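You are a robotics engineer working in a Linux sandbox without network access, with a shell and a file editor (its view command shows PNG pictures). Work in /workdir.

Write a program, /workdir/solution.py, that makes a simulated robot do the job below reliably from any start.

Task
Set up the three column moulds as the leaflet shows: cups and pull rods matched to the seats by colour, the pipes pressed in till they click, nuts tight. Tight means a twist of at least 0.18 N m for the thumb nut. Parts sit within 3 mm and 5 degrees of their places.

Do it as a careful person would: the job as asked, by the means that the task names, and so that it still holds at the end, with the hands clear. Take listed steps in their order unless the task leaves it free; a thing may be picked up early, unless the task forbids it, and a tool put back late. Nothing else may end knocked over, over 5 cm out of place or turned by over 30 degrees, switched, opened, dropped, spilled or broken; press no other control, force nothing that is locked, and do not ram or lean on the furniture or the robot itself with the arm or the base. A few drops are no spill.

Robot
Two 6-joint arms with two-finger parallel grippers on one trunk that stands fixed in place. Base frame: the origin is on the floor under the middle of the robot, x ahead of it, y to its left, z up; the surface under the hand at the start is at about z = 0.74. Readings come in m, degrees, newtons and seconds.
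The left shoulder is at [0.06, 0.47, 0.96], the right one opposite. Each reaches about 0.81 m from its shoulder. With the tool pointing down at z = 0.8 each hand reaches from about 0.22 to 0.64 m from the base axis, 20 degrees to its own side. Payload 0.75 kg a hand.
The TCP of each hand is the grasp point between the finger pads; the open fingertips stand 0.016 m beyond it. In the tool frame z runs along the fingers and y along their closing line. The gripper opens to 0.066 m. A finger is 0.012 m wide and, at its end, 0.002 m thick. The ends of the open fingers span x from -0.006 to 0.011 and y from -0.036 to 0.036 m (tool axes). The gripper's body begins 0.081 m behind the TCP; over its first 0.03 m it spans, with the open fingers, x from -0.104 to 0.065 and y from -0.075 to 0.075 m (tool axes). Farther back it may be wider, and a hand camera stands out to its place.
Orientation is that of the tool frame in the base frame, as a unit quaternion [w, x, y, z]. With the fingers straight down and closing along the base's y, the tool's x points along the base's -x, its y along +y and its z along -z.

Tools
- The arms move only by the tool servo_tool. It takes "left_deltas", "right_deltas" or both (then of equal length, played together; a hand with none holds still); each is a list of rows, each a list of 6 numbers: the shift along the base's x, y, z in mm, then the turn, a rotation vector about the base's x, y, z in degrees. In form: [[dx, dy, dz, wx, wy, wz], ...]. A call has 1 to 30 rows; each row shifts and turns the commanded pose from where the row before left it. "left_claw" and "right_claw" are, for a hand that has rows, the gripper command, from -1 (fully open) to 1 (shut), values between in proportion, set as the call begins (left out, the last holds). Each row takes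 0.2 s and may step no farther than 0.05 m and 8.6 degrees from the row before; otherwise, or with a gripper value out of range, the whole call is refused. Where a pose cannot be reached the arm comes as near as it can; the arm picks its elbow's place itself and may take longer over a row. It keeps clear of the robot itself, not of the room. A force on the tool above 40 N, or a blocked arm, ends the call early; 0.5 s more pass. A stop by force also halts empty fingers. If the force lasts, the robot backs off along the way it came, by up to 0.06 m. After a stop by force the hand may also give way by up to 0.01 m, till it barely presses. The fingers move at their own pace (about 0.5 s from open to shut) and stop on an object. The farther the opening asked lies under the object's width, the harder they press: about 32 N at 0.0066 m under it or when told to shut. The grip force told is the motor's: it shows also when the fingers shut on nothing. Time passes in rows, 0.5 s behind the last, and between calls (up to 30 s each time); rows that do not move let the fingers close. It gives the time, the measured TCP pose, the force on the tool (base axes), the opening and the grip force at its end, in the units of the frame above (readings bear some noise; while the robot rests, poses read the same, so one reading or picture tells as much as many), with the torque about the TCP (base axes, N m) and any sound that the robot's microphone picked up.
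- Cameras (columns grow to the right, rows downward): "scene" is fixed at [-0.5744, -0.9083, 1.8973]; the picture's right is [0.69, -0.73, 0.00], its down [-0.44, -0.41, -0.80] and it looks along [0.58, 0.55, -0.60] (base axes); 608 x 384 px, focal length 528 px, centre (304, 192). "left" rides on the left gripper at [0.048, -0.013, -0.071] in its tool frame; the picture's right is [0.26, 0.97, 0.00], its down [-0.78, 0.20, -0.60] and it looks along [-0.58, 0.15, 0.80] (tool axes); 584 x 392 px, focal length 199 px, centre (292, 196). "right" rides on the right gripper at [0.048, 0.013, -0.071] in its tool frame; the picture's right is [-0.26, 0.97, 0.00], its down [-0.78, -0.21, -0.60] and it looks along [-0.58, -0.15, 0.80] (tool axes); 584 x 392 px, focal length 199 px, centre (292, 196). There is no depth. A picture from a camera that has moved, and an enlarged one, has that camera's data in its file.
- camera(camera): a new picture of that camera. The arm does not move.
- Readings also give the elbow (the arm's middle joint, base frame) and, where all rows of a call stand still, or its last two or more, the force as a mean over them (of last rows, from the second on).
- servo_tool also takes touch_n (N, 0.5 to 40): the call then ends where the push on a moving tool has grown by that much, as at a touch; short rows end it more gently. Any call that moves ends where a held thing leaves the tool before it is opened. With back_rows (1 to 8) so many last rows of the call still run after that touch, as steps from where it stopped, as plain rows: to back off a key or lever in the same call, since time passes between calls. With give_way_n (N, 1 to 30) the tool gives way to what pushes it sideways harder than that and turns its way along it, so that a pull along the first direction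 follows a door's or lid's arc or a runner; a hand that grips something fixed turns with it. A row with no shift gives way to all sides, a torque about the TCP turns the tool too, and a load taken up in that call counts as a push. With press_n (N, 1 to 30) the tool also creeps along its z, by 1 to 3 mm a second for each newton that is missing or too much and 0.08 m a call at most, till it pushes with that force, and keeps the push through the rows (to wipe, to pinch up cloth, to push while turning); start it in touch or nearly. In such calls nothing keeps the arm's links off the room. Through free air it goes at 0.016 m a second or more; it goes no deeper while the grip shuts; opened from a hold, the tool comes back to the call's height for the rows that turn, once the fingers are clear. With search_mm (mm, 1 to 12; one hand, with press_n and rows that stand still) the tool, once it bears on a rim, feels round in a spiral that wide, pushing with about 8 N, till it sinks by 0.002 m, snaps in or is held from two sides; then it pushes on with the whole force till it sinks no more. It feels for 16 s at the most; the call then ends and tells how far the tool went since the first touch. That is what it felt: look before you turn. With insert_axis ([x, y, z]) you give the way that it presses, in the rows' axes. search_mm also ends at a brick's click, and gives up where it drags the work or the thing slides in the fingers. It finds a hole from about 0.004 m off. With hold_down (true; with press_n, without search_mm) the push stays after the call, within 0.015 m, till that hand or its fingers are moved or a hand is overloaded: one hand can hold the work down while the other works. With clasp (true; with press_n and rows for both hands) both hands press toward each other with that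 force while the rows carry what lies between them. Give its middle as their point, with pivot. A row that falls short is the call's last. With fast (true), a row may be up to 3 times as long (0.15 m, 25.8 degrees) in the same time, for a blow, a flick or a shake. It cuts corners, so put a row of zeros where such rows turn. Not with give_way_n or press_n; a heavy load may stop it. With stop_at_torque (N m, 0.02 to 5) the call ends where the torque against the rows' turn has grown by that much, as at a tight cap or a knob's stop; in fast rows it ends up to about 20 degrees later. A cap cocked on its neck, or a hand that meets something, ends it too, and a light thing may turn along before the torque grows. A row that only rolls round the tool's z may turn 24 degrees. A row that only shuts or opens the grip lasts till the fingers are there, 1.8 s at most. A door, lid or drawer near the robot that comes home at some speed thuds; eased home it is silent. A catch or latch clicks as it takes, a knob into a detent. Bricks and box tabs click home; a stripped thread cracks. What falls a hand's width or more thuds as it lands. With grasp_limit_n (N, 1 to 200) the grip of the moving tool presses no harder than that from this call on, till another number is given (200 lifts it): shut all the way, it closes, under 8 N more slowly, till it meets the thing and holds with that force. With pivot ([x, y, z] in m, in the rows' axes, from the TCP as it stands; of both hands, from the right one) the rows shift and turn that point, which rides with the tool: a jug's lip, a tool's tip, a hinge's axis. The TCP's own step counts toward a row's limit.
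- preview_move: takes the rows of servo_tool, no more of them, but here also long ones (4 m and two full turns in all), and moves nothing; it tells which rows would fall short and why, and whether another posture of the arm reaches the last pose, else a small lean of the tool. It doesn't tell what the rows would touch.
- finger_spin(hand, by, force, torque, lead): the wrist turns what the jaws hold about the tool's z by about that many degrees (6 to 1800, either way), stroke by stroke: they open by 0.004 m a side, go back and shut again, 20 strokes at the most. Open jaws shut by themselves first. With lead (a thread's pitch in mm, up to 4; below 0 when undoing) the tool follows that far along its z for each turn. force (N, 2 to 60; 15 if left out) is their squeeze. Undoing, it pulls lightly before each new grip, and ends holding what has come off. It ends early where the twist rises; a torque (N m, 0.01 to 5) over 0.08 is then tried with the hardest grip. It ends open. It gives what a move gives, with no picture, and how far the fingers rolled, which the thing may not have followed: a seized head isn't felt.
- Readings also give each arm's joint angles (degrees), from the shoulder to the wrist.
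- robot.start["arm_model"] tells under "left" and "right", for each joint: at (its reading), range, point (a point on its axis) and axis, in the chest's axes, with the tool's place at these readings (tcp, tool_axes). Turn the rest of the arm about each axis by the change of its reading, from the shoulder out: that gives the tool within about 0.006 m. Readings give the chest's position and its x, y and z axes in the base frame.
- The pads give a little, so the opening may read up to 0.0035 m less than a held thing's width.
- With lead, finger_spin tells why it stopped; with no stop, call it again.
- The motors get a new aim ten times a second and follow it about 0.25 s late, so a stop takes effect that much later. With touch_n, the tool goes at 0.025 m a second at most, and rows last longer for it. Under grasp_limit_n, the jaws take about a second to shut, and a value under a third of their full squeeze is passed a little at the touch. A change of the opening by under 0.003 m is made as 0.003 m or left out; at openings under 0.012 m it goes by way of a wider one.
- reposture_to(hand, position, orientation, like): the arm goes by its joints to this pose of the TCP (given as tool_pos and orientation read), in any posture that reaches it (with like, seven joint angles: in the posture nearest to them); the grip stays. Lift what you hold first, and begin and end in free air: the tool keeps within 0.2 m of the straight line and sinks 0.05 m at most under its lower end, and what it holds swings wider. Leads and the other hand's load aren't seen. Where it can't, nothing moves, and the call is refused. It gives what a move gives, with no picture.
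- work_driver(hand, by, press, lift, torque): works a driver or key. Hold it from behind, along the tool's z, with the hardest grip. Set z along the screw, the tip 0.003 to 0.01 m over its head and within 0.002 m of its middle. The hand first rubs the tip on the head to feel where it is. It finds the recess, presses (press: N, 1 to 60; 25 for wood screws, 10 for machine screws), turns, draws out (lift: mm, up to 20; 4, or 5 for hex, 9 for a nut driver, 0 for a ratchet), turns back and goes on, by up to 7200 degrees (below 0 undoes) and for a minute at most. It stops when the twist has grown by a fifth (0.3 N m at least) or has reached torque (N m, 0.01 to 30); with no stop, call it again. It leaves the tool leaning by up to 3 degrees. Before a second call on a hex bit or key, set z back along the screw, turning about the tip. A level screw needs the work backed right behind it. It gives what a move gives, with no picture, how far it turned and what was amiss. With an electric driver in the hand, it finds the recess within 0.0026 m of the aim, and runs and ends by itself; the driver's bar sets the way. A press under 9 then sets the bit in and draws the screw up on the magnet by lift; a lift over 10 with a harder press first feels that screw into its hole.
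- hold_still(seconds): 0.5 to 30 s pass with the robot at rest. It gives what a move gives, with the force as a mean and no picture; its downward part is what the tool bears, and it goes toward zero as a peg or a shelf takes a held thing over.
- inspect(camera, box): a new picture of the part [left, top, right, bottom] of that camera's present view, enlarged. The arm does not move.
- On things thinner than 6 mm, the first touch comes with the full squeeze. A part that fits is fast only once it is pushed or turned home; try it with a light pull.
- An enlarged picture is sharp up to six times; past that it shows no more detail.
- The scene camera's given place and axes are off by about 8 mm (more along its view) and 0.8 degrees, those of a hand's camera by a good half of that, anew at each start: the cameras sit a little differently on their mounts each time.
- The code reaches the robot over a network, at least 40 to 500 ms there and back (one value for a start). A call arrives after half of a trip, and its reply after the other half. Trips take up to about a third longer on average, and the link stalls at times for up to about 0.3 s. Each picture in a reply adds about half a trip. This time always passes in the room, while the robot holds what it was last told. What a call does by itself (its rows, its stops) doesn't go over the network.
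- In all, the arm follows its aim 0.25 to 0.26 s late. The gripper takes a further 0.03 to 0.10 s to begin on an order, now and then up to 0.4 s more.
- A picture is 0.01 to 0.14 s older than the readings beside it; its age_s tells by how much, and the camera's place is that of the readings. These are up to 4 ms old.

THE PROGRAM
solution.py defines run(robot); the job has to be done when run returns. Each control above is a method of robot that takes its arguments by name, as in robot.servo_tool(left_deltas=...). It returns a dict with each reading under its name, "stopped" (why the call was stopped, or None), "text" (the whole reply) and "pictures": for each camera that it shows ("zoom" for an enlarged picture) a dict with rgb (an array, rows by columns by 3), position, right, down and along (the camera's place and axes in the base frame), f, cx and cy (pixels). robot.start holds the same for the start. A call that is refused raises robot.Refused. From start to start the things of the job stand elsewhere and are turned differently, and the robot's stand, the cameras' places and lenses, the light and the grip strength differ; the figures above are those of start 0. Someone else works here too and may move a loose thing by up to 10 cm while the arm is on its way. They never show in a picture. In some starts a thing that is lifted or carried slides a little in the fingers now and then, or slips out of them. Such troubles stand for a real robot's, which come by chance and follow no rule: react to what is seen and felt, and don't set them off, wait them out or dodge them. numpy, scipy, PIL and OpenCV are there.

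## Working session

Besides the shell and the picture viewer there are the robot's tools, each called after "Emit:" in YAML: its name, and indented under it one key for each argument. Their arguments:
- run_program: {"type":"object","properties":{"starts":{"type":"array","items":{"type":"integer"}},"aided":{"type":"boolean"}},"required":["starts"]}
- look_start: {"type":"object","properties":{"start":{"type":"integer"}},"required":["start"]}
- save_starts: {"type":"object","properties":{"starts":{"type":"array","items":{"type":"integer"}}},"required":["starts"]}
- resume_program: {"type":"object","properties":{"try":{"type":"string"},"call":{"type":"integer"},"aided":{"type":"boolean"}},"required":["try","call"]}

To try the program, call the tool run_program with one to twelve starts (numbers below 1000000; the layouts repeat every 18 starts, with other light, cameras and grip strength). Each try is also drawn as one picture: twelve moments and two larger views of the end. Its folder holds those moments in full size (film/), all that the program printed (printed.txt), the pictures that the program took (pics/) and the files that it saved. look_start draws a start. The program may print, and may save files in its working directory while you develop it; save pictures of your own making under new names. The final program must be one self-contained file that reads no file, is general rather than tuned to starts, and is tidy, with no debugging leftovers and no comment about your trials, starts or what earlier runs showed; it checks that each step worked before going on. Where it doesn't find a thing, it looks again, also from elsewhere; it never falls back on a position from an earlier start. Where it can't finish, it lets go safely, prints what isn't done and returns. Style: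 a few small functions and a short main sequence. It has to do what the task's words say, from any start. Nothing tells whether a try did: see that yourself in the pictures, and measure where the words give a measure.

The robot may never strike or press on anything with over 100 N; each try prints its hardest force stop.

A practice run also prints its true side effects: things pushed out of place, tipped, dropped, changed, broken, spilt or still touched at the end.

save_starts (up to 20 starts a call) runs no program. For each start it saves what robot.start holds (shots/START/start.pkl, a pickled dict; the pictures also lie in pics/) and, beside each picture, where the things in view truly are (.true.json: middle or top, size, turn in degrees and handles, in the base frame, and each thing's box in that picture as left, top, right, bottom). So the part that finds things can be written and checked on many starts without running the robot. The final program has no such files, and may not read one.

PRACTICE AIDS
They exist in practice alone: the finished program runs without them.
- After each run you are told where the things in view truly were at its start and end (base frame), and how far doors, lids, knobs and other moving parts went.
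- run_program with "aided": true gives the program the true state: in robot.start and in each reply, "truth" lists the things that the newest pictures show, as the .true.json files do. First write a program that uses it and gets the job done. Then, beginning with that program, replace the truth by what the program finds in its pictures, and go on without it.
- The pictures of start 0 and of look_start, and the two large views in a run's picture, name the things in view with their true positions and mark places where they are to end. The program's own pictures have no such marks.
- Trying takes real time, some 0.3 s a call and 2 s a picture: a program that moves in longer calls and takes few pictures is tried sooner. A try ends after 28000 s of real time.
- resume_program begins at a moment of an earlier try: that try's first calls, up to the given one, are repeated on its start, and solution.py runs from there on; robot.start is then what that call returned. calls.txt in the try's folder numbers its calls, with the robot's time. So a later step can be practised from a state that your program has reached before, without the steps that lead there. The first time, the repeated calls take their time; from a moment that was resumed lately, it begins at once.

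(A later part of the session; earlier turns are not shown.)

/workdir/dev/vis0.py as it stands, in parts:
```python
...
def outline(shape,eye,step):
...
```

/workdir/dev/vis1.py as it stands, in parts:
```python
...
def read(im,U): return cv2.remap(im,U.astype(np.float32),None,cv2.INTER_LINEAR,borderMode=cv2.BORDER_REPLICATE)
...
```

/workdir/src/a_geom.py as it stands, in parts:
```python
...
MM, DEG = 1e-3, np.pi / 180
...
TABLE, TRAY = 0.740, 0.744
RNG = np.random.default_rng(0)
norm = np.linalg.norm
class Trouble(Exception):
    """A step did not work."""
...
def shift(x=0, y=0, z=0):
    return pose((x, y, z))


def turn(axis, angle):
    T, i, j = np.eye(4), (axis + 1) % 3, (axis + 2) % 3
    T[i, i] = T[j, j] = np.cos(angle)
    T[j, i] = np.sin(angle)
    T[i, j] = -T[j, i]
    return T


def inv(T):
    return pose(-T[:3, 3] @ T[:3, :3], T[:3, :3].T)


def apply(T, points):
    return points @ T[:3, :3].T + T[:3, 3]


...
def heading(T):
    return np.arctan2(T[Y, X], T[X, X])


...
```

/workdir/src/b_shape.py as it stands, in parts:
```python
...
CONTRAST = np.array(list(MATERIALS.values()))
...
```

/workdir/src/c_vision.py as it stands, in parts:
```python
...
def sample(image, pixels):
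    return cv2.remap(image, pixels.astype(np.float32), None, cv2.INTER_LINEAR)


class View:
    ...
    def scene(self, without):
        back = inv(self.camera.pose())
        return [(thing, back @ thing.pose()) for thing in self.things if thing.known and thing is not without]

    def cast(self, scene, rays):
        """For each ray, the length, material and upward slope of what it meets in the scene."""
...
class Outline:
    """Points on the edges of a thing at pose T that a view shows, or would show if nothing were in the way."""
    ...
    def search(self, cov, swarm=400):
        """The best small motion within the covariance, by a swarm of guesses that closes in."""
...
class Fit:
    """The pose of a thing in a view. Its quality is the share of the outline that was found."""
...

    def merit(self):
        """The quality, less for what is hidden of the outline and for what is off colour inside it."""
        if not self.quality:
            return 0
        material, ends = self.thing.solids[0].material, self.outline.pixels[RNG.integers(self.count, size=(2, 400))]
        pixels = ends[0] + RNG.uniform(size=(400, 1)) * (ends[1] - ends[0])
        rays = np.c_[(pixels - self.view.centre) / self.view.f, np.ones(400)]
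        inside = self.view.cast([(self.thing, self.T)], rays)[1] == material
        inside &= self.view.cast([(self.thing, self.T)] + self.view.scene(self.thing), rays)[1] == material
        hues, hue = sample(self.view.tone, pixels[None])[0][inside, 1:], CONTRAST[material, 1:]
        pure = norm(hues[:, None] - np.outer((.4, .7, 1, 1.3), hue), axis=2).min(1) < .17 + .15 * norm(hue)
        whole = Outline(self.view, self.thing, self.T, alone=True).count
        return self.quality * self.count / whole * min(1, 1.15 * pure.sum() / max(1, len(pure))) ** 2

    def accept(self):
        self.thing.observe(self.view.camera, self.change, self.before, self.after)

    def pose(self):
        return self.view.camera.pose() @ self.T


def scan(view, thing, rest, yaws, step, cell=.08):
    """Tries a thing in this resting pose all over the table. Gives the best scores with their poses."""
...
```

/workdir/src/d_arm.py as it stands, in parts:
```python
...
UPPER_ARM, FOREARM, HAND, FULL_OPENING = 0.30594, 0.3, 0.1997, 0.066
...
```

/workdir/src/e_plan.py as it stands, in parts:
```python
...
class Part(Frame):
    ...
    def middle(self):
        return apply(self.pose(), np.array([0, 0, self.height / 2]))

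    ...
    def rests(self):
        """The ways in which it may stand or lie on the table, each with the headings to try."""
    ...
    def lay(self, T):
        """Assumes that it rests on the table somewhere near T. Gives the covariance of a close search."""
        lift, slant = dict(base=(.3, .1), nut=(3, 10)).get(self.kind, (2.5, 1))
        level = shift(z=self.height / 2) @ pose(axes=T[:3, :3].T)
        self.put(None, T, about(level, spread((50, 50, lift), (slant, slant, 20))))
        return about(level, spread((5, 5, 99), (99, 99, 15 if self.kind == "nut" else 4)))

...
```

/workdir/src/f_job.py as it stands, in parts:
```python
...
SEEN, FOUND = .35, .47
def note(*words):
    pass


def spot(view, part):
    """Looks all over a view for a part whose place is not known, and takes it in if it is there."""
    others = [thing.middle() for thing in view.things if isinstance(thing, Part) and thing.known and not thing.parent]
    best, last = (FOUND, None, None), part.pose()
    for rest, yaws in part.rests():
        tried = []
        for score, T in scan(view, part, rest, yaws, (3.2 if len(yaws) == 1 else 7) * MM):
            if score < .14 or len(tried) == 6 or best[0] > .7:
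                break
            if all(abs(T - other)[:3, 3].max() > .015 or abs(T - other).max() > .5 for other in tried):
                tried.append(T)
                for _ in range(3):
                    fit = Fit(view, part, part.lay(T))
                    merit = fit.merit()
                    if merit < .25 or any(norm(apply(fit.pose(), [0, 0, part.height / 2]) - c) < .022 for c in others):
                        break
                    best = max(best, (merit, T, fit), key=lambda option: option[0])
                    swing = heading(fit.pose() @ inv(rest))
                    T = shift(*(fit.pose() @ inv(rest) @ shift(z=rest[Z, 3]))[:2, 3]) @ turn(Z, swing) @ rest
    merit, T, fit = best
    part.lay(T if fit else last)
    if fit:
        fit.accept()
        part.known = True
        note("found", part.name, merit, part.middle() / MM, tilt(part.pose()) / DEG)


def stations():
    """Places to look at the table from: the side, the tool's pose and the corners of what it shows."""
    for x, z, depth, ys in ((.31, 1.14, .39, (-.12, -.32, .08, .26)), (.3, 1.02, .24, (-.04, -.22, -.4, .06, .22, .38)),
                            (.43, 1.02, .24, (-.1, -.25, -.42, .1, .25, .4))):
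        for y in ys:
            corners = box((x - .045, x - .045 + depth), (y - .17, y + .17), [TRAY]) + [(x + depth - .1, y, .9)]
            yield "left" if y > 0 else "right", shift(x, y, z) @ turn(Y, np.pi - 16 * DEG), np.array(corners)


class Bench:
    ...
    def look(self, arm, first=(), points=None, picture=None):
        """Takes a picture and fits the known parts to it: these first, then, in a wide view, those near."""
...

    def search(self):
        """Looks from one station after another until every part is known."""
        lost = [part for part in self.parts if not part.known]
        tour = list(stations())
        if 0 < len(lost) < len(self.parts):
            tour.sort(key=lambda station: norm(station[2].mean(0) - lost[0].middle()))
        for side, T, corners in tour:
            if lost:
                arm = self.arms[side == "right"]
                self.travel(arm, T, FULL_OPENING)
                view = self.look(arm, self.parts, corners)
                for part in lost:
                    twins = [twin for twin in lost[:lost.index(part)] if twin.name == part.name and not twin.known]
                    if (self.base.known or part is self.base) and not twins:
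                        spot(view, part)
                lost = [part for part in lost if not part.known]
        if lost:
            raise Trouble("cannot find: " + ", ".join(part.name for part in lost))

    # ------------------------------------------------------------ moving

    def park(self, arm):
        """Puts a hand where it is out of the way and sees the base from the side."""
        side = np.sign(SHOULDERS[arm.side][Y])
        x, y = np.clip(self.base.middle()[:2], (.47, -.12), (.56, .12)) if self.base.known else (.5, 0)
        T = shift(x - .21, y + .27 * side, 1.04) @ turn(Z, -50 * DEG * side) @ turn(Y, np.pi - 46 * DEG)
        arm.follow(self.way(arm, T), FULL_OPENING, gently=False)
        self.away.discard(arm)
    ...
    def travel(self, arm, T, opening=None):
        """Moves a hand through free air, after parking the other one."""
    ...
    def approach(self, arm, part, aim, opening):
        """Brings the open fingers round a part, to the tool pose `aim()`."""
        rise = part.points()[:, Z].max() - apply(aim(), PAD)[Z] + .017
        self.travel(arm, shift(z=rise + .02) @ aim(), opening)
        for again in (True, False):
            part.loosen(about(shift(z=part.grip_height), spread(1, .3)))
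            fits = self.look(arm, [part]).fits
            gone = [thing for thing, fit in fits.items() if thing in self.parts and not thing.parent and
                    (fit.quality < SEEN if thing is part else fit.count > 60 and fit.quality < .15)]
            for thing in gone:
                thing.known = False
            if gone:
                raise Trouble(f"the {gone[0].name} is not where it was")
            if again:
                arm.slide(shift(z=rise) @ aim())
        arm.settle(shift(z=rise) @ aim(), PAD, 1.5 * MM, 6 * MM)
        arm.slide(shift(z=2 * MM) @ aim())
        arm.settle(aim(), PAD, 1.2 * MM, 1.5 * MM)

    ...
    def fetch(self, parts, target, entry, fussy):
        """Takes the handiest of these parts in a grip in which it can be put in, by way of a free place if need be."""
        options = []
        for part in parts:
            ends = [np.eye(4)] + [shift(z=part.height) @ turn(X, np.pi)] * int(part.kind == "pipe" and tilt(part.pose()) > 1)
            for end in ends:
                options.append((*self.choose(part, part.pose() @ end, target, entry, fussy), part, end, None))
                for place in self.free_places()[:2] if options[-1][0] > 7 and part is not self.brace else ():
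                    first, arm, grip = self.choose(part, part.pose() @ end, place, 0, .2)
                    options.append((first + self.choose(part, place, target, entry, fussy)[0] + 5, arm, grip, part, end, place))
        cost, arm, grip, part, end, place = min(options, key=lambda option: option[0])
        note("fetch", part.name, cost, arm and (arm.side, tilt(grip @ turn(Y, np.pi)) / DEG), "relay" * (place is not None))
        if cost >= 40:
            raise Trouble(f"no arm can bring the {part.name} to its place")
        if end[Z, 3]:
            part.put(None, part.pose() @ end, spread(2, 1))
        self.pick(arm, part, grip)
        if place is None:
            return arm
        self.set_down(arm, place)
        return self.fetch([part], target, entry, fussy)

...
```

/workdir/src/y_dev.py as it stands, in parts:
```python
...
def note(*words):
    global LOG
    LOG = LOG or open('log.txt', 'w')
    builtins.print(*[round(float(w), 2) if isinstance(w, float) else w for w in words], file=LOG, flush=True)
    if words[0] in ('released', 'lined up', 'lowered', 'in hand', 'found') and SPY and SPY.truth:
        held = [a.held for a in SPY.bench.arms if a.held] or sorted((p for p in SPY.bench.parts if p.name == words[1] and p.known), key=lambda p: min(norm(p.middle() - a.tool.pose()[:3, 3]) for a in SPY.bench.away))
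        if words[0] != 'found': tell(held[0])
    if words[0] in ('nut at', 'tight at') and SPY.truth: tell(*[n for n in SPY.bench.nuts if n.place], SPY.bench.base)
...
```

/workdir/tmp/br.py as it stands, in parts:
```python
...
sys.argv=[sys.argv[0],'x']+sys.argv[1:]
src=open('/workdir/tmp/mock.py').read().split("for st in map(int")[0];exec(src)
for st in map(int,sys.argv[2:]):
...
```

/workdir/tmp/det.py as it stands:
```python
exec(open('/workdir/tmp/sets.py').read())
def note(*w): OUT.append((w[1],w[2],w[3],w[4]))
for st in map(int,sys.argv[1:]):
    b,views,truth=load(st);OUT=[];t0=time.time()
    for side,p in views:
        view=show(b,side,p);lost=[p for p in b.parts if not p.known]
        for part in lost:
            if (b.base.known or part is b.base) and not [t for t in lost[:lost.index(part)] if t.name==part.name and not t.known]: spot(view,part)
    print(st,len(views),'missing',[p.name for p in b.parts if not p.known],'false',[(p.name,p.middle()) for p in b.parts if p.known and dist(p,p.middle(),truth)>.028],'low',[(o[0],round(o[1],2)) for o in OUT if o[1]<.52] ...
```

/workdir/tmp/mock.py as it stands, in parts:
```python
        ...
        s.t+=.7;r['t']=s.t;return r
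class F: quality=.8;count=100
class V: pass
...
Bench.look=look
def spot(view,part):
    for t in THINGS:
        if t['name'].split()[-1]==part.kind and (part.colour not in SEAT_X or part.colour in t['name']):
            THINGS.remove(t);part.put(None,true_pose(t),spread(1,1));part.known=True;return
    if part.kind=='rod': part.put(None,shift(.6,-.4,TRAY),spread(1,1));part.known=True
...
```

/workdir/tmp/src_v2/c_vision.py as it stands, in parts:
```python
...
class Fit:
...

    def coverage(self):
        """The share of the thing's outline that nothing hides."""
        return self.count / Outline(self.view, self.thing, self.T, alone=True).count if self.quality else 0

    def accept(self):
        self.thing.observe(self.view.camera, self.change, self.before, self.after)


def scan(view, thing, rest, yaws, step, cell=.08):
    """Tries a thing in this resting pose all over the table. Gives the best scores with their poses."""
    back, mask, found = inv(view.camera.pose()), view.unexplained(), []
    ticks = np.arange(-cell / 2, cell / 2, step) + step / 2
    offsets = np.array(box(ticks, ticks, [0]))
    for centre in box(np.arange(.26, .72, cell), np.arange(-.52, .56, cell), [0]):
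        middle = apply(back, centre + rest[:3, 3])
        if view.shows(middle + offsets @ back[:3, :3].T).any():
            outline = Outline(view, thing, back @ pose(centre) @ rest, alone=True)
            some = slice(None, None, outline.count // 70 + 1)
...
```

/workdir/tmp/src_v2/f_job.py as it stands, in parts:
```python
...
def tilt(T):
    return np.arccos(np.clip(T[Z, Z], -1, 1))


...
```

```bash
cd /workdir; python3 - <<'E'
def sub(path, a, b):
    s=open(path).read(); assert s.count(a)==1,(path,a,s.count(a)); open(path,'w').write(s.replace(a,b))
c='src/c_vision.py';e='src/e_plan.py';f='src/f_job.py';d='src/d_arm.py';g='src/g_job.py'
s=open(c).read();a=s.index('    def merit(self):');b=s.index('    def accept(self):')
open(c,'w').write(s[:a]+'''    def coverage(self):
        """The share of the thing's outline that nothing hides."""
        return self.count / Outline(self.view, self.thing, self.T, alone=True).count if self.quality else 0

    def merit(self):
        """The quality, less where something black or white shows colour inside its outline."""
        material = self.thing.solids[0].material
        if not self.quality or CONTRAST[material, 1:].any():
            return self.quality
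        ends = self.outline.pixels[RNG.integers(self.count, size=(2, 400))]
        pixels = ends[0] + RNG.uniform(size=(400, 1)) * (ends[1] - ends[0])
        rays = np.c_[(pixels - self.view.centre) / self.view.f, np.ones(400)]
        inside = self.view.cast([(self.thing, self.T)] + self.view.scene(self.thing), rays)[1] == material
        coloured = norm(sample(self.view.tone, pixels[None])[0][inside, 1:], axis=1) > .17
        return self.quality * min(1, 1.15 - 1.15 * coloured.sum() / max(1, inside.sum())) ** 2

'''+s[b:])
s=open(f).read();a=s.index('def spot(');b=s.index('def stations(')
open(f,'w').write(s[:a]+'''def spot(view, part, lying):
    """Looks all over a view for a part whose place is not known, and takes it in if it is there."""
    others = [thing.middle() for thing in view.things if isinstance(thing, Part) and thing.known and not thing.parent]
    best, last = (FOUND, None, None), part.pose()
    for (rest, yaws), trust in zip(part.rests(), (1, .82)[:1 + lying]):
        tried = []
        for score, T in scan(view, part, rest, yaws, (3.2 if len(yaws) == 1 else 7) * MM) if best[0] < .6 else ():
            if score < .14 or len(tried) == 6 or best[0] > .65:
                break
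            if all(abs(T - other)[:3, 3].max() > .015 or abs(T - other).max() > .5 for other in tried):
                tried.append(T)
                for _ in range(3):
                    fit = Fit(view, part, part.lay(T))
                    merit = trust * fit.merit() * fit.coverage()
                    if merit < .25 or any(norm(apply(fit.pose(), [0, 0, part.height / 2]) - c) < .022 for c in others):
                        break
                    best = max(best, (merit, T, fit), key=lambda option: option[0])
                    way = fit.pose() @ inv(rest)
                    T = shift(*apply(way, [0, 0, rest[Z, 3]])[:2]) @ turn(Z, heading(way)) @ rest
    merit, T, fit = best
    part.lay(T if fit else last)
    if fit:
        fit.accept()
        part.known = True
        note("found", part.name, merit, part.middle() / MM, tilt(part.pose()) / DEG)


'''+s[b:])
s=open(f).read();a=s.index('    def search(self):');b=s.index('    # ------------------------------------------------------------ moving')
open(f,'w').write(s[:a]+'''    def search(self):
        """Looks from one station after another until every part is known, first where it or its like was seen."""
        tour, fresh = list(stations()), not any(part.known for part in self.parts)
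        for count in range(len(tour) + 1):
            lost = [part for part in self.parts if not part.known]
            if not lost:
                return
            if not tour:
                raise Trouble("cannot find: " + ", ".join(part.name for part in lost))
            hints = [part.middle() for part in lost[:1] + self.parts if part.kind == lost[0].kind and part.middle()[Z] > TABLE]
            if hints and (count >= 4 or not fresh):
                tour.sort(key=lambda station: norm(station[2].mean(0) - hints[0]))
            side, T, corners = tour.pop(0)
            arm = self.arms[side == "right"]
            self.travel(arm, T, FULL_OPENING)
            view, missed = self.look(arm, self.parts, corners), set()
            for part in lost:
                if part.name not in missed and "base" not in missed:
                    spot(view, part, count >= 4 or part.home is not None or tilt(part.pose()) > 1)
                    missed |= set() if part.known else {part.name}

'''+s[b:])
sub(f,'(fit.quality < SEEN if thing is part else','(fit.merit() < FOUND if thing is part else')
sub('tmp/mock.py','def spot(view,part):','def spot(view,part,lying):')
sub('tmp/mock.py','class F: quality=.8;count=100','class F: quality=.8;count=100;merit=lambda:.8')
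sub('tmp/det.py','spot(view,part)','spot(view,part,False)')
sub('src/y_dev.py',"[round(float(w), 2) if isinstance(w, float) else w for w in words]","[round(float(w), 2) if isinstance(w, float) else w for w in words]")
sub(f,'arm and (arm.side, tilt(grip @ turn(Y, np.pi)) / DEG)','arm and (arm.side, round(tilt(grip @ turn(Y, np.pi)) / DEG))')
E
./build; (python3 tmp/det.py 0 1 3 > tmp/d1.txt 2>&1 &); python3 tmp/det.py 5 8 13 > tmp/d2.txt 2>&1; sleep 10; cat tmp/d1.txt tmp/d2.txt | sed 's/np.float64//g' | cut -c1-200 | head -8; ./build y_dev.py;  (python3 tmp/mock.py 3 7 > tmp/d1.txt 2>&1 &); python3 tmp/mock.py 11 16 > tmp/d2.txt 2>&1; sleep 8; cat tmp/d1.txt tmp/d2.txt | grep -v "are set up" | sed -E 's/\[[^]]*\]//g' | cut -c1-290 | head -14; W=170 ./lg 021_start13 | grep -vE "^ *(#|look|found)" | sed -n 2,42p
```

```text
0 3 missing ['pipe', 'pipe'] false [] low [] 14s
1 2 missing ['pipe', 'pipe'] false [] low [('pipe', (0.51)), ('blue rod', (0.5))] 14s
3 7 missing [] false [] low [('blue rod', (0.51))] 30s
5 4 missing [] false [] low [] 18s
8 3 missing ['pipe'] false [] low [('collar', (0.49))] 16s
13 5 missing [] false [] low [] 19s
11  cu:r24(1) cu:r12(0) cu:r12(0) pi:l24R(5) pi:r0(0) pi:l12R(5) pi:r12(0) pi:l36(4) br:r0(1) nu:r36(8)  nu:r0(1)  ro:r36(2) ro:r24(1) ro:r24(1) co:r24(1) co:r36(5) co:l48(4) t1503 cpu20
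16  cu:l12(0) cu:l12(0) cu:l24(1) pi:l24(3) pi:l12(1) pi:l0(0) br:r60(12) nu:l12(2)  nu:r12(2)  ro:r12R(6) ro:l24(1) ro:r48(4) ro:r36(3) co:l48(4) co:l24(2) co:l12(1) t1363 cpu13
== put_cup ('pink',) call 15 t 74 cpu 53
fetch pink cup 0.89 ('right', np.float64(11.999999999999986)) 
in hand pink cup [0.8 1.6 -1.6 0.6 0.3 -0.4] 28.7
 ~ pink cup tilt 1.0 true [319. -26. 788.] 90.0 0 err [0.3 -0.9 -0.7]
lined up pink cup [0.8 -0.9 -5.6 0. -0.1 -90. ]
 ~ pink cup tilt 0.1 true [457. 24. 780.] -88.0 1 err [0. -1.2 -0.4]
lowered pink cup -1.5 [-0.1 -0.1 5.1]
 ~ pink cup tilt 0.2 true [458. 25. 781.] -88.0 1 err [0.3 -1.1 -0.1]
lined up pink cup [-1.5 1.9 3.6 -0.2 0.6 -90. ]
 ~ pink cup tilt 0.6 true [460. 26. 789.] -88.0 1 err [0.3 -1.5 -0.5]
lowered pink cup -1.5 [-1.4 0.4 0.2]
 ~ pink cup tilt 0.9 true [458. 26. 776.] -88.0 0 err [-0.1 -1.3 -0.2]
lowered pink cup -3.0 [-1.5 0.7 0.3]
 ~ pink cup tilt 1.5 true [458. 26. 776.] -88.0 0 err [-0.3 -1.4 -0.3]
released pink cup 0.71 [0.5 0.8 0.3 0.2 0.8 -90. ]
 ~ pink cup tilt 0.7 true [458. 25. 776.] -88.0 0 err [-0.5 -0.5 -0.3]
== put_cup ('yellow',) call 53 t 225 cpu 183
fetch yellow cup 0.16 ('right', np.float64(0.0)) 
in hand yellow cup [1.4 1.3 -0.3 0.6 0. -0.4] 29.2
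 ~ yellow cup tilt 0.5 true [329. -92. 788.] -88.0 0 err [0.1 0.1 -0.9]
lined up yellow cup [0.2 0.1 -1.2 -0.1 -0.1 135. ]
 ~ yellow cup tilt 0.1 true [458. -47. 785.] -41.0 0 err [-2.1 -0.9 0.2]
lowered yellow cup -1.5 [-0. 0.3 3.2]
 ~ yellow cup tilt 0.3 true [459. -47. 779.] -41.0 0 err [-1.3 -1.1 -0.2]
lowered yellow cup -3.0 [-0.3 0.9 2.2]
 ~ yellow cup tilt 0.3 true [459. -47. 778.] -41.0 0 err [-1.9 -1.4 -0.2]
released yellow cup 0.8 [0.6 -0.4 0.3 -0.6 -0.1 135.2]
 ~ yellow cup tilt 0.5 true [460. -46. 776.] -41.0 0 err [0.3 0.4 -0.3]
== put_cup ('blue',) call 80 t 289 cpu 186
fetch blue cup 0.31 ('right', np.float64(11.999999999999986)) 
in hand blue cup [0.1 0.7 -0.3 -0.3 -0.3 0. ] 28.6
 ~ blue cup tilt 0.7 true [318. 51. 787.] 89.0 0 err [-0.9 -0.6 -0.4]
lined up blue cup [0.2 -0.1 -1.3 0.1 -0.3 -15.3]
 ~ blue cup tilt 0.3 true [461. -118. 784.] -14.0 2 err [-1.2 -0. -0.7]
lowered blue cup -1.5 [-0.3 0.3 0.9]
 ~ blue cup tilt 0.3 true [462. -118. 777.] -14.0 2 err [-0.5 -0.4 0.1]
lowered blue cup -3.0 [-0.5 0.5 0.7]
 ~ blue cup tilt 0.3 true [462. -118. 777.] -14.0 2 err [-0.7 -0.6 0.3]
released blue cup 0.72 [-0.6 -0.7 0. -0.2 0.3 -15.1]
 ~ blue cup tilt 0.3 true [462. -117. 776.] -14.0 0 err [0.5 0.3 -0. ]
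== put_pipe ('blue',) call 110 t 361 cpu 188
```

```bash
cd /workdir; ls; wc -l src/*.py solution.py
```

```text
__pycache__
build
dev
lg
pics
runs
shots
solution.py
src
start0
tmp
vw
   150 src/a_geom.py
   140 src/b_shape.py
   209 src/c_vision.py
   179 src/d_arm.py
   155 src/e_plan.py
   316 src/f_job.py
   251 src/g_job.py
    67 src/y_dev.py
    67 src/z_exp.py
    76 src/z_exp2.py
    38 src/z_hyst.py
     8 src/z_sur.py
  1468 solution.py
  3124 total
```

```bash
cd /workdir; cat src/a_geom.py src/b_shape.py
```

```text
"""Sets up the three column moulds: cups, pipes, brace, thumb nuts, pull rods and collars.

Parts are found by fitting edge models to the hand cameras' pictures. One Kalman filter holds the
poses of all parts together with the errors of the arms and cameras, so every picture also
calibrates the robot. Lengths are in metres and angles in radians, but shapes are given in mm.
"""
import cv2
import numpy as np
from scipy.linalg import block_diag
from scipy.spatial import ConvexHull
from scipy.spatial.transform import Rotation

MM, DEG = 1e-3, np.pi / 180
X, Y, Z = 0, 1, 2
TABLE, TRAY = 0.740, 0.744
RNG = np.random.default_rng(0)
norm = np.linalg.norm


class Trouble(Exception):
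    """A step did not work."""


# ---------------------------------------------------------------- poses

def pose(position=(0, 0, 0), axes=np.eye(3)):
    T = np.eye(4)
    T[:3, :3], T[:3, 3] = axes, position
    return T


def shift(x=0, y=0, z=0):
    return pose((x, y, z))


def turn(axis, angle):
    T, i, j = np.eye(4), (axis + 1) % 3, (axis + 2) % 3
    T[i, i] = T[j, j] = np.cos(angle)
    T[j, i] = np.sin(angle)
    T[i, j] = -T[j, i]
    return T


def inv(T):
    return pose(-T[:3, 3] @ T[:3, :3], T[:3, :3].T)


def apply(T, points):
    return points @ T[:3, :3].T + T[:3, 3]


def from_twist(twist):
    return pose(twist[:3], cv2.Rodrigues(np.array(twist[3:], float))[0])


def to_twist(T):
    return np.r_[T[:3, 3], Rotation.from_matrix(T[:3, :3]).as_rotvec()]


def adjoint(T):
    A = np.zeros((6, 6))
    x, y, z = T[:3, 3]
    A[:3, :3] = A[3:, 3:] = T[:3, :3]
    A[:3, 3:] = np.array([[0, -z, y], [z, 0, -x], [-y, x, 0]]) @ T[:3, :3]
    return A


def spread(mm, deg):
    """Covariance of a pose from standard deviations, one for all three axes or one for each."""
    return np.diag(np.r_[np.full(3, MM) * mm, np.full(3, DEG) * deg] ** 2)


def about(T, cov):
    """A covariance that is given for a frame at pose T, as it holds for the origin."""
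    return adjoint(T) @ cov @ adjoint(T).T


def tilt(T):
    return np.arccos(np.clip(T[Z, Z], -1, 1))


def heading(T):
    return np.arctan2(T[Y, X], T[X, X])


class Frame:
    """A pose relative to a parent frame, or to the room. All frames share one error covariance."""
    frames, cov = [], np.zeros((0, 0))

    def __init__(self, parent, nominal, cov):
        self.parent, self.nominal, self.fix = parent, nominal, np.eye(4)
        self.slot = slice(len(Frame.cov), len(Frame.cov) + 6)
        Frame.frames.append(self)
        Frame.cov = block_diag(Frame.cov, cov)

    def pose(self):
        T = self.nominal @ self.fix
        return self.parent.pose() @ T if self.parent else T

    def jacobian(self, other):
        """How the errors of all frames show in this frame's pose as seen from the other."""
        J, back = np.zeros((6, len(Frame.cov))), inv(self.pose())
        for frame, sign in ((self, 1), (other, -1)):
            while frame:
                J[:, frame.slot] += sign * adjoint(back @ frame.pose())
                frame = frame.parent
        return J

    def doubt(self, other):
        J = self.jacobian(other)
        return J @ Frame.cov @ J.T

    def loosen(self, cov, keep=1.0):
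        """Adds uncertainty, and keeps only a share of the present error."""
        Frame.cov[self.slot] *= keep
        Frame.cov[:, self.slot] *= keep
        Frame.cov[self.slot, self.slot] += cov

    def put(self, parent, nominal, cov):
        self.parent, self.nominal, self.fix = parent, nominal, np.eye(4)
        self.loosen(cov, keep=0)

    def attach(self, parent, cov):
        """Changes the parent and keeps the pose."""
        A = np.eye(len(Frame.cov))
        A[self.slot] = self.jacobian(parent)
        Frame.cov = A @ (Frame.cov + Frame.cov.T) @ A.T / 2
        T = inv(parent.pose()) @ self.pose() if parent else self.pose()
        self.parent, self.nominal, self.fix = parent, T, np.eye(4)
        self.loosen(cov)

    def stand(self, level):
        """Takes in that this frame stands upright on the xy plane of that pose."""
        J, T = self.jacobian(self.parent)[2:5], inv(level) @ self.pose()
        change = to_twist(inv(T) @ shift(*T[:2, 3]) @ turn(Z, heading(T)))[2:5]
        gain = Frame.cov @ J.T @ np.linalg.inv(J @ Frame.cov @ J.T + spread(.3, .15)[2:5, 2:5])
        Frame.correct(gain @ change, gain @ J @ Frame.cov)

    def observe(self, other, change, before, after):
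        """Takes in a fit that moved this frame by `change` and narrowed its covariance."""
        gain = Frame.cov @ self.jacobian(other).T @ np.linalg.inv(before)
        Frame.correct(gain @ change, gain @ (before - after) @ gain.T)

    @staticmethod
    def correct(errors, narrowing):
        Frame.cov = Frame.cov - (narrowing + narrowing.T) / 2
        for frame in Frame.frames:
            frame.fix = frame.fix @ from_twist(errors[frame.slot])


# ---------------------------------------------------------------- shapes

# Contrast of each material against an average background: log brightness, log R/G, log G/B.
MATERIALS = dict(none=(0, 0, 0), unknown=(0, 0, 0), finger=(-1, 0, 0), steel=(0, .1, 0),
                 wood=(0, .3, .35), white=(.4, 0, 0), black=(-.6, 0, 0),
                 pink=(0, .6, -.2), yellow=(0, .3, .9), blue=(0, -.45, -.4))
CONTRAST = np.array(list(MATERIALS.values()))
UNKNOWN, FINGER, RINGS, FAR = 1, 2, 7, 9.0


def segment(a, b, step):
    length = norm(b - a)
    n = max(2, int(length / step))
    return a + np.outer((np.arange(n) + .5) / n, b - a), np.tile((b - a) / length, (n, 1))


class Lathe:
    """A solid of revolution about z, from (radius, z) corners that run up its outer side."""

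    def __init__(self, material, profile, x=0, y=0):
        self.material = list(MATERIALS).index(material)
        self.profile, self.origin = np.array(profile) * MM, np.array([x, y, 0]) * MM
        r, z = self.profile.T
        self.centre = self.origin + [0, 0, (z.min() + z.max()) / 2]
        self.half = np.array([r.max(), np.ptp(z) / 2])
        self.radius = norm(self.half)

    def edges(self, eye, step):
        """Points and tangents of the corner circles, and of the outline as seen from the eye."""
        eye = eye - self.origin
        for r, z in np.unique(self.profile[self.profile[:, 0] > 0], axis=0):
            a = np.linspace(0, 2 * np.pi, max(12, int(2 * np.pi * r / step)), endpoint=False)
            cos, sin = np.cos(a), np.sin(a)
            yield self.origin + np.c_[r * cos, r * sin, 0 * a + z], np.c_[-sin, cos, 0 * a]
        for (r0, z0), (r1, z1) in zip(self.profile, self.profile[1:]):
            cos = (r0 + (r1 - r0) / (z1 - z0) * (eye[Z] - z0)) / norm(eye[:2]) if z1 > z0 else 1
            for side in (-1, 1) if abs(cos) < 1 else ():
                a = np.arctan2(eye[Y], eye[X]) + side * np.arccos(cos)
                ends = [self.origin + [r * np.cos(a), r * np.sin(a), z] for r, z in ((r0, z0), (r1, z1))]
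                yield segment(*ends, step)

    def cast(self, eye, rays):
        """Where each ray first hits, in ray lengths, and the z part of the normal there."""
        eye, (dx, dy, dz) = eye - self.origin, rays.T
        (r0, z0), (r1, z1) = self.profile[:-1].T[..., None], self.profile[1:].T[..., None]
        flat = z0 == z1
        slope = (r1 - r0) / np.where(flat, 1, z1 - z0)
        r = r0 + slope * (eye[Z] - z0)
        a = dx * dx + dy * dy - (slope * dz) ** 2
        b = dx * eye[X] + dy * eye[Y] - slope * r * dz
        root = np.sqrt(b * b - a * (eye[:2] @ eye[:2] - r * r))
        t = np.where(flat, (z0 - eye[Z]) / dz, (-b - np.sign(z1 - z0) * root) / a)
        r, z = np.hypot(eye[X] + t * dx, eye[Y] + t * dy), eye[Z] + t * dz
        t = np.where((np.where(flat, (r - r0) * (r - r1), (z - z0) * (z - z1)) < 0) & (t > 0), t, FAR)
        return t.min(0), ((r0 - r1) / np.hypot(r1 - r0, z1 - z0))[t.argmin(0), 0]

    def distance(self, points):
        d = points - self.centre
        return np.maximum(np.hypot(d[:, X], d[:, Y]) - self.half[0], abs(d[:, Z]) - self.half[1])


class Hull:
    """A convex solid, with (x, radius) holes along z."""

    def __init__(self, material, corners, holes=()):
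        self.material = list(MATERIALS).index(material)
        self.corners, self.holes = np.array(corners) * MM, np.reshape(holes, (-1, 2)) * MM
        self.centre = self.corners.mean(0)
        self.radius = norm(self.corners - self.centre, axis=1).max()
        self.planes = np.unique(ConvexHull(self.corners).equations.round(7), axis=0)
        on = abs(self.corners @ self.planes[:, :3].T + self.planes[:, 3]) < 1e-5
        self.lines = [(i, j) for i in range(len(on)) for j in range(i) if (on[i] & on[j]).sum() > 1]

    def edges(self, eye, step):
        for i, j in self.lines:
            yield segment(self.corners[i], self.corners[j], step)

    def cast(self, eye, rays):
        along = self.planes[:, :3] @ rays.T
        t = -(self.planes @ np.r_[eye, 1])[:, None] / along
        entries = np.where(along < 0, t, -FAR)
        near = entries.max(0)
        hit = (near > 0) & (near < np.where(along > 0, t, FAR).min(0))
        for x, r in self.holes:
            hit &= np.hypot(eye[X] + near * rays[:, X] - x, eye[Y] + near * rays[:, Y]) > r
        return np.where(hit, near, FAR), self.planes[entries.argmax(0), Z]

    def distance(self, points):
        return (points @ self.planes[:, :3].T + self.planes[:, 3]).max(1)


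def box(xs, ys, zs):
    return [(x, y, z) for x in xs for y in ys for z in zs]


SEAT_X = dict(pink=-72, yellow=0, blue=72)
POST_X, ROW_Y = (-137, 137), 3
BOARD_TOP, SEAT_FLOOR, RING_TOP, SHOULDER, STUD_TOP = 23, 24.5, 31, 105, 127
CUP_FLOOR, PIPE_STOP, CUP_HEIGHT, PIPE_LENGTH, ROD_LENGTH = 2.2, 3.7, 24, 120, 178
BRACE_THICK, SPIGOT, PITCH = 10, 10, 1


def shape(kind, colour):
    if kind == "base":
        ring = [(30.9, BOARD_TOP), (30.9, RING_TOP), (27.6, RING_TOP), (27.6, BOARD_TOP)]
        post = [(7, BOARD_TOP), (7, SHOULDER), (3, SHOULDER), (3, STUD_TOP), (0, STUD_TOP)]
        return ([Hull("wood", box((-155, 155), (-55, 55), (3.3, BOARD_TOP)))]
                + [Lathe(name, ring, x, ROW_Y) for name, x in SEAT_X.items()]
                + [Lathe("steel", post, x, ROW_Y) for x in POST_X])
    if kind == "brace":
        holes = [(x, 23) for x in SEAT_X.values()] + [(x, 3.3) for x in POST_X]
        return ([Hull("wood", box((-150, 150), (-29, 29), (0, BRACE_THICK)), holes)]
                + [Lathe("wood", [(r, BRACE_THICK), (r, 0)], x) for x, r in holes])
    if kind == "nut":
        octagon = [(14.4 * np.cos(a), 14.4 * np.sin(a), z) for a in np.arange(8) * 45 * DEG for z in (6, 18)]
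        return [Hull("black", octagon, [(0, 2.8)]), Lathe("black", [(2.8, 18), (2.8, 0), (9, 0), (9, 6)])]
    if kind == "rod":
        return [Lathe(colour, [(0, 0), (18, 0), (18, 5), (0, 5)]), Lathe("steel", [(2, 5), (2, 158)]),
                Lathe(colour, [(0, 158), (7.5, 158), (7.5, ROD_LENGTH), (0, ROD_LENGTH)])]
    if kind == "pipe":
        dim_bore = Lathe("unknown", [(0, 12), (19.4, 12), (19.4, PIPE_LENGTH - 12), (0, PIPE_LENGTH - 12)])
        return [Lathe(colour, [(19.5, 0), (22, 0), (22, PIPE_LENGTH), (19.5, PIPE_LENGTH), (19.5, 0)]), dim_bore]
    profiles = dict(
        cup=[(0, 0), (25.6, 0), (25.6, CUP_HEIGHT), (23.4, CUP_HEIGHT), (23.4, CUP_FLOOR), (0, CUP_FLOOR)],
        collar=[(14.7, 0), (17.5, 0), (17.5, SPIGOT), (23.8, SPIGOT), (28, 18), (28, 34), (24.8, 34),
                (24.8, 20), (14.7, 9.6), (14.7, 0)])
    return [Lathe(colour, profiles[kind])]


BODY = Hull("unknown", box((-104, 65), (-30, 30), (-81, -240)) + box((-35, 35), (-75, 75), (-81, -240)))


def hand_shape(opening):
    """A hand in the tool frame: the fingertips, whose outline is known, and masks for the rest."""
    tip = box((-1.4, 8.3), (0, 2.2), [16]) + box((-16.8, 17.7), (4.1, 20), [-28])
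    rest = box((-12, 19), (2, 20), [-13]) + box((-20, 33), (2, 34), [-36]) + box((-30, 26), (4, 44), [-80])
    return [Hull(material, [(x, side * (y + opening / MM / 2), z) for x, y, z in corners])
            for material, corners in (("finger", tip), ("unknown", rest)) for side in (-1, 1)] + [BODY]
```

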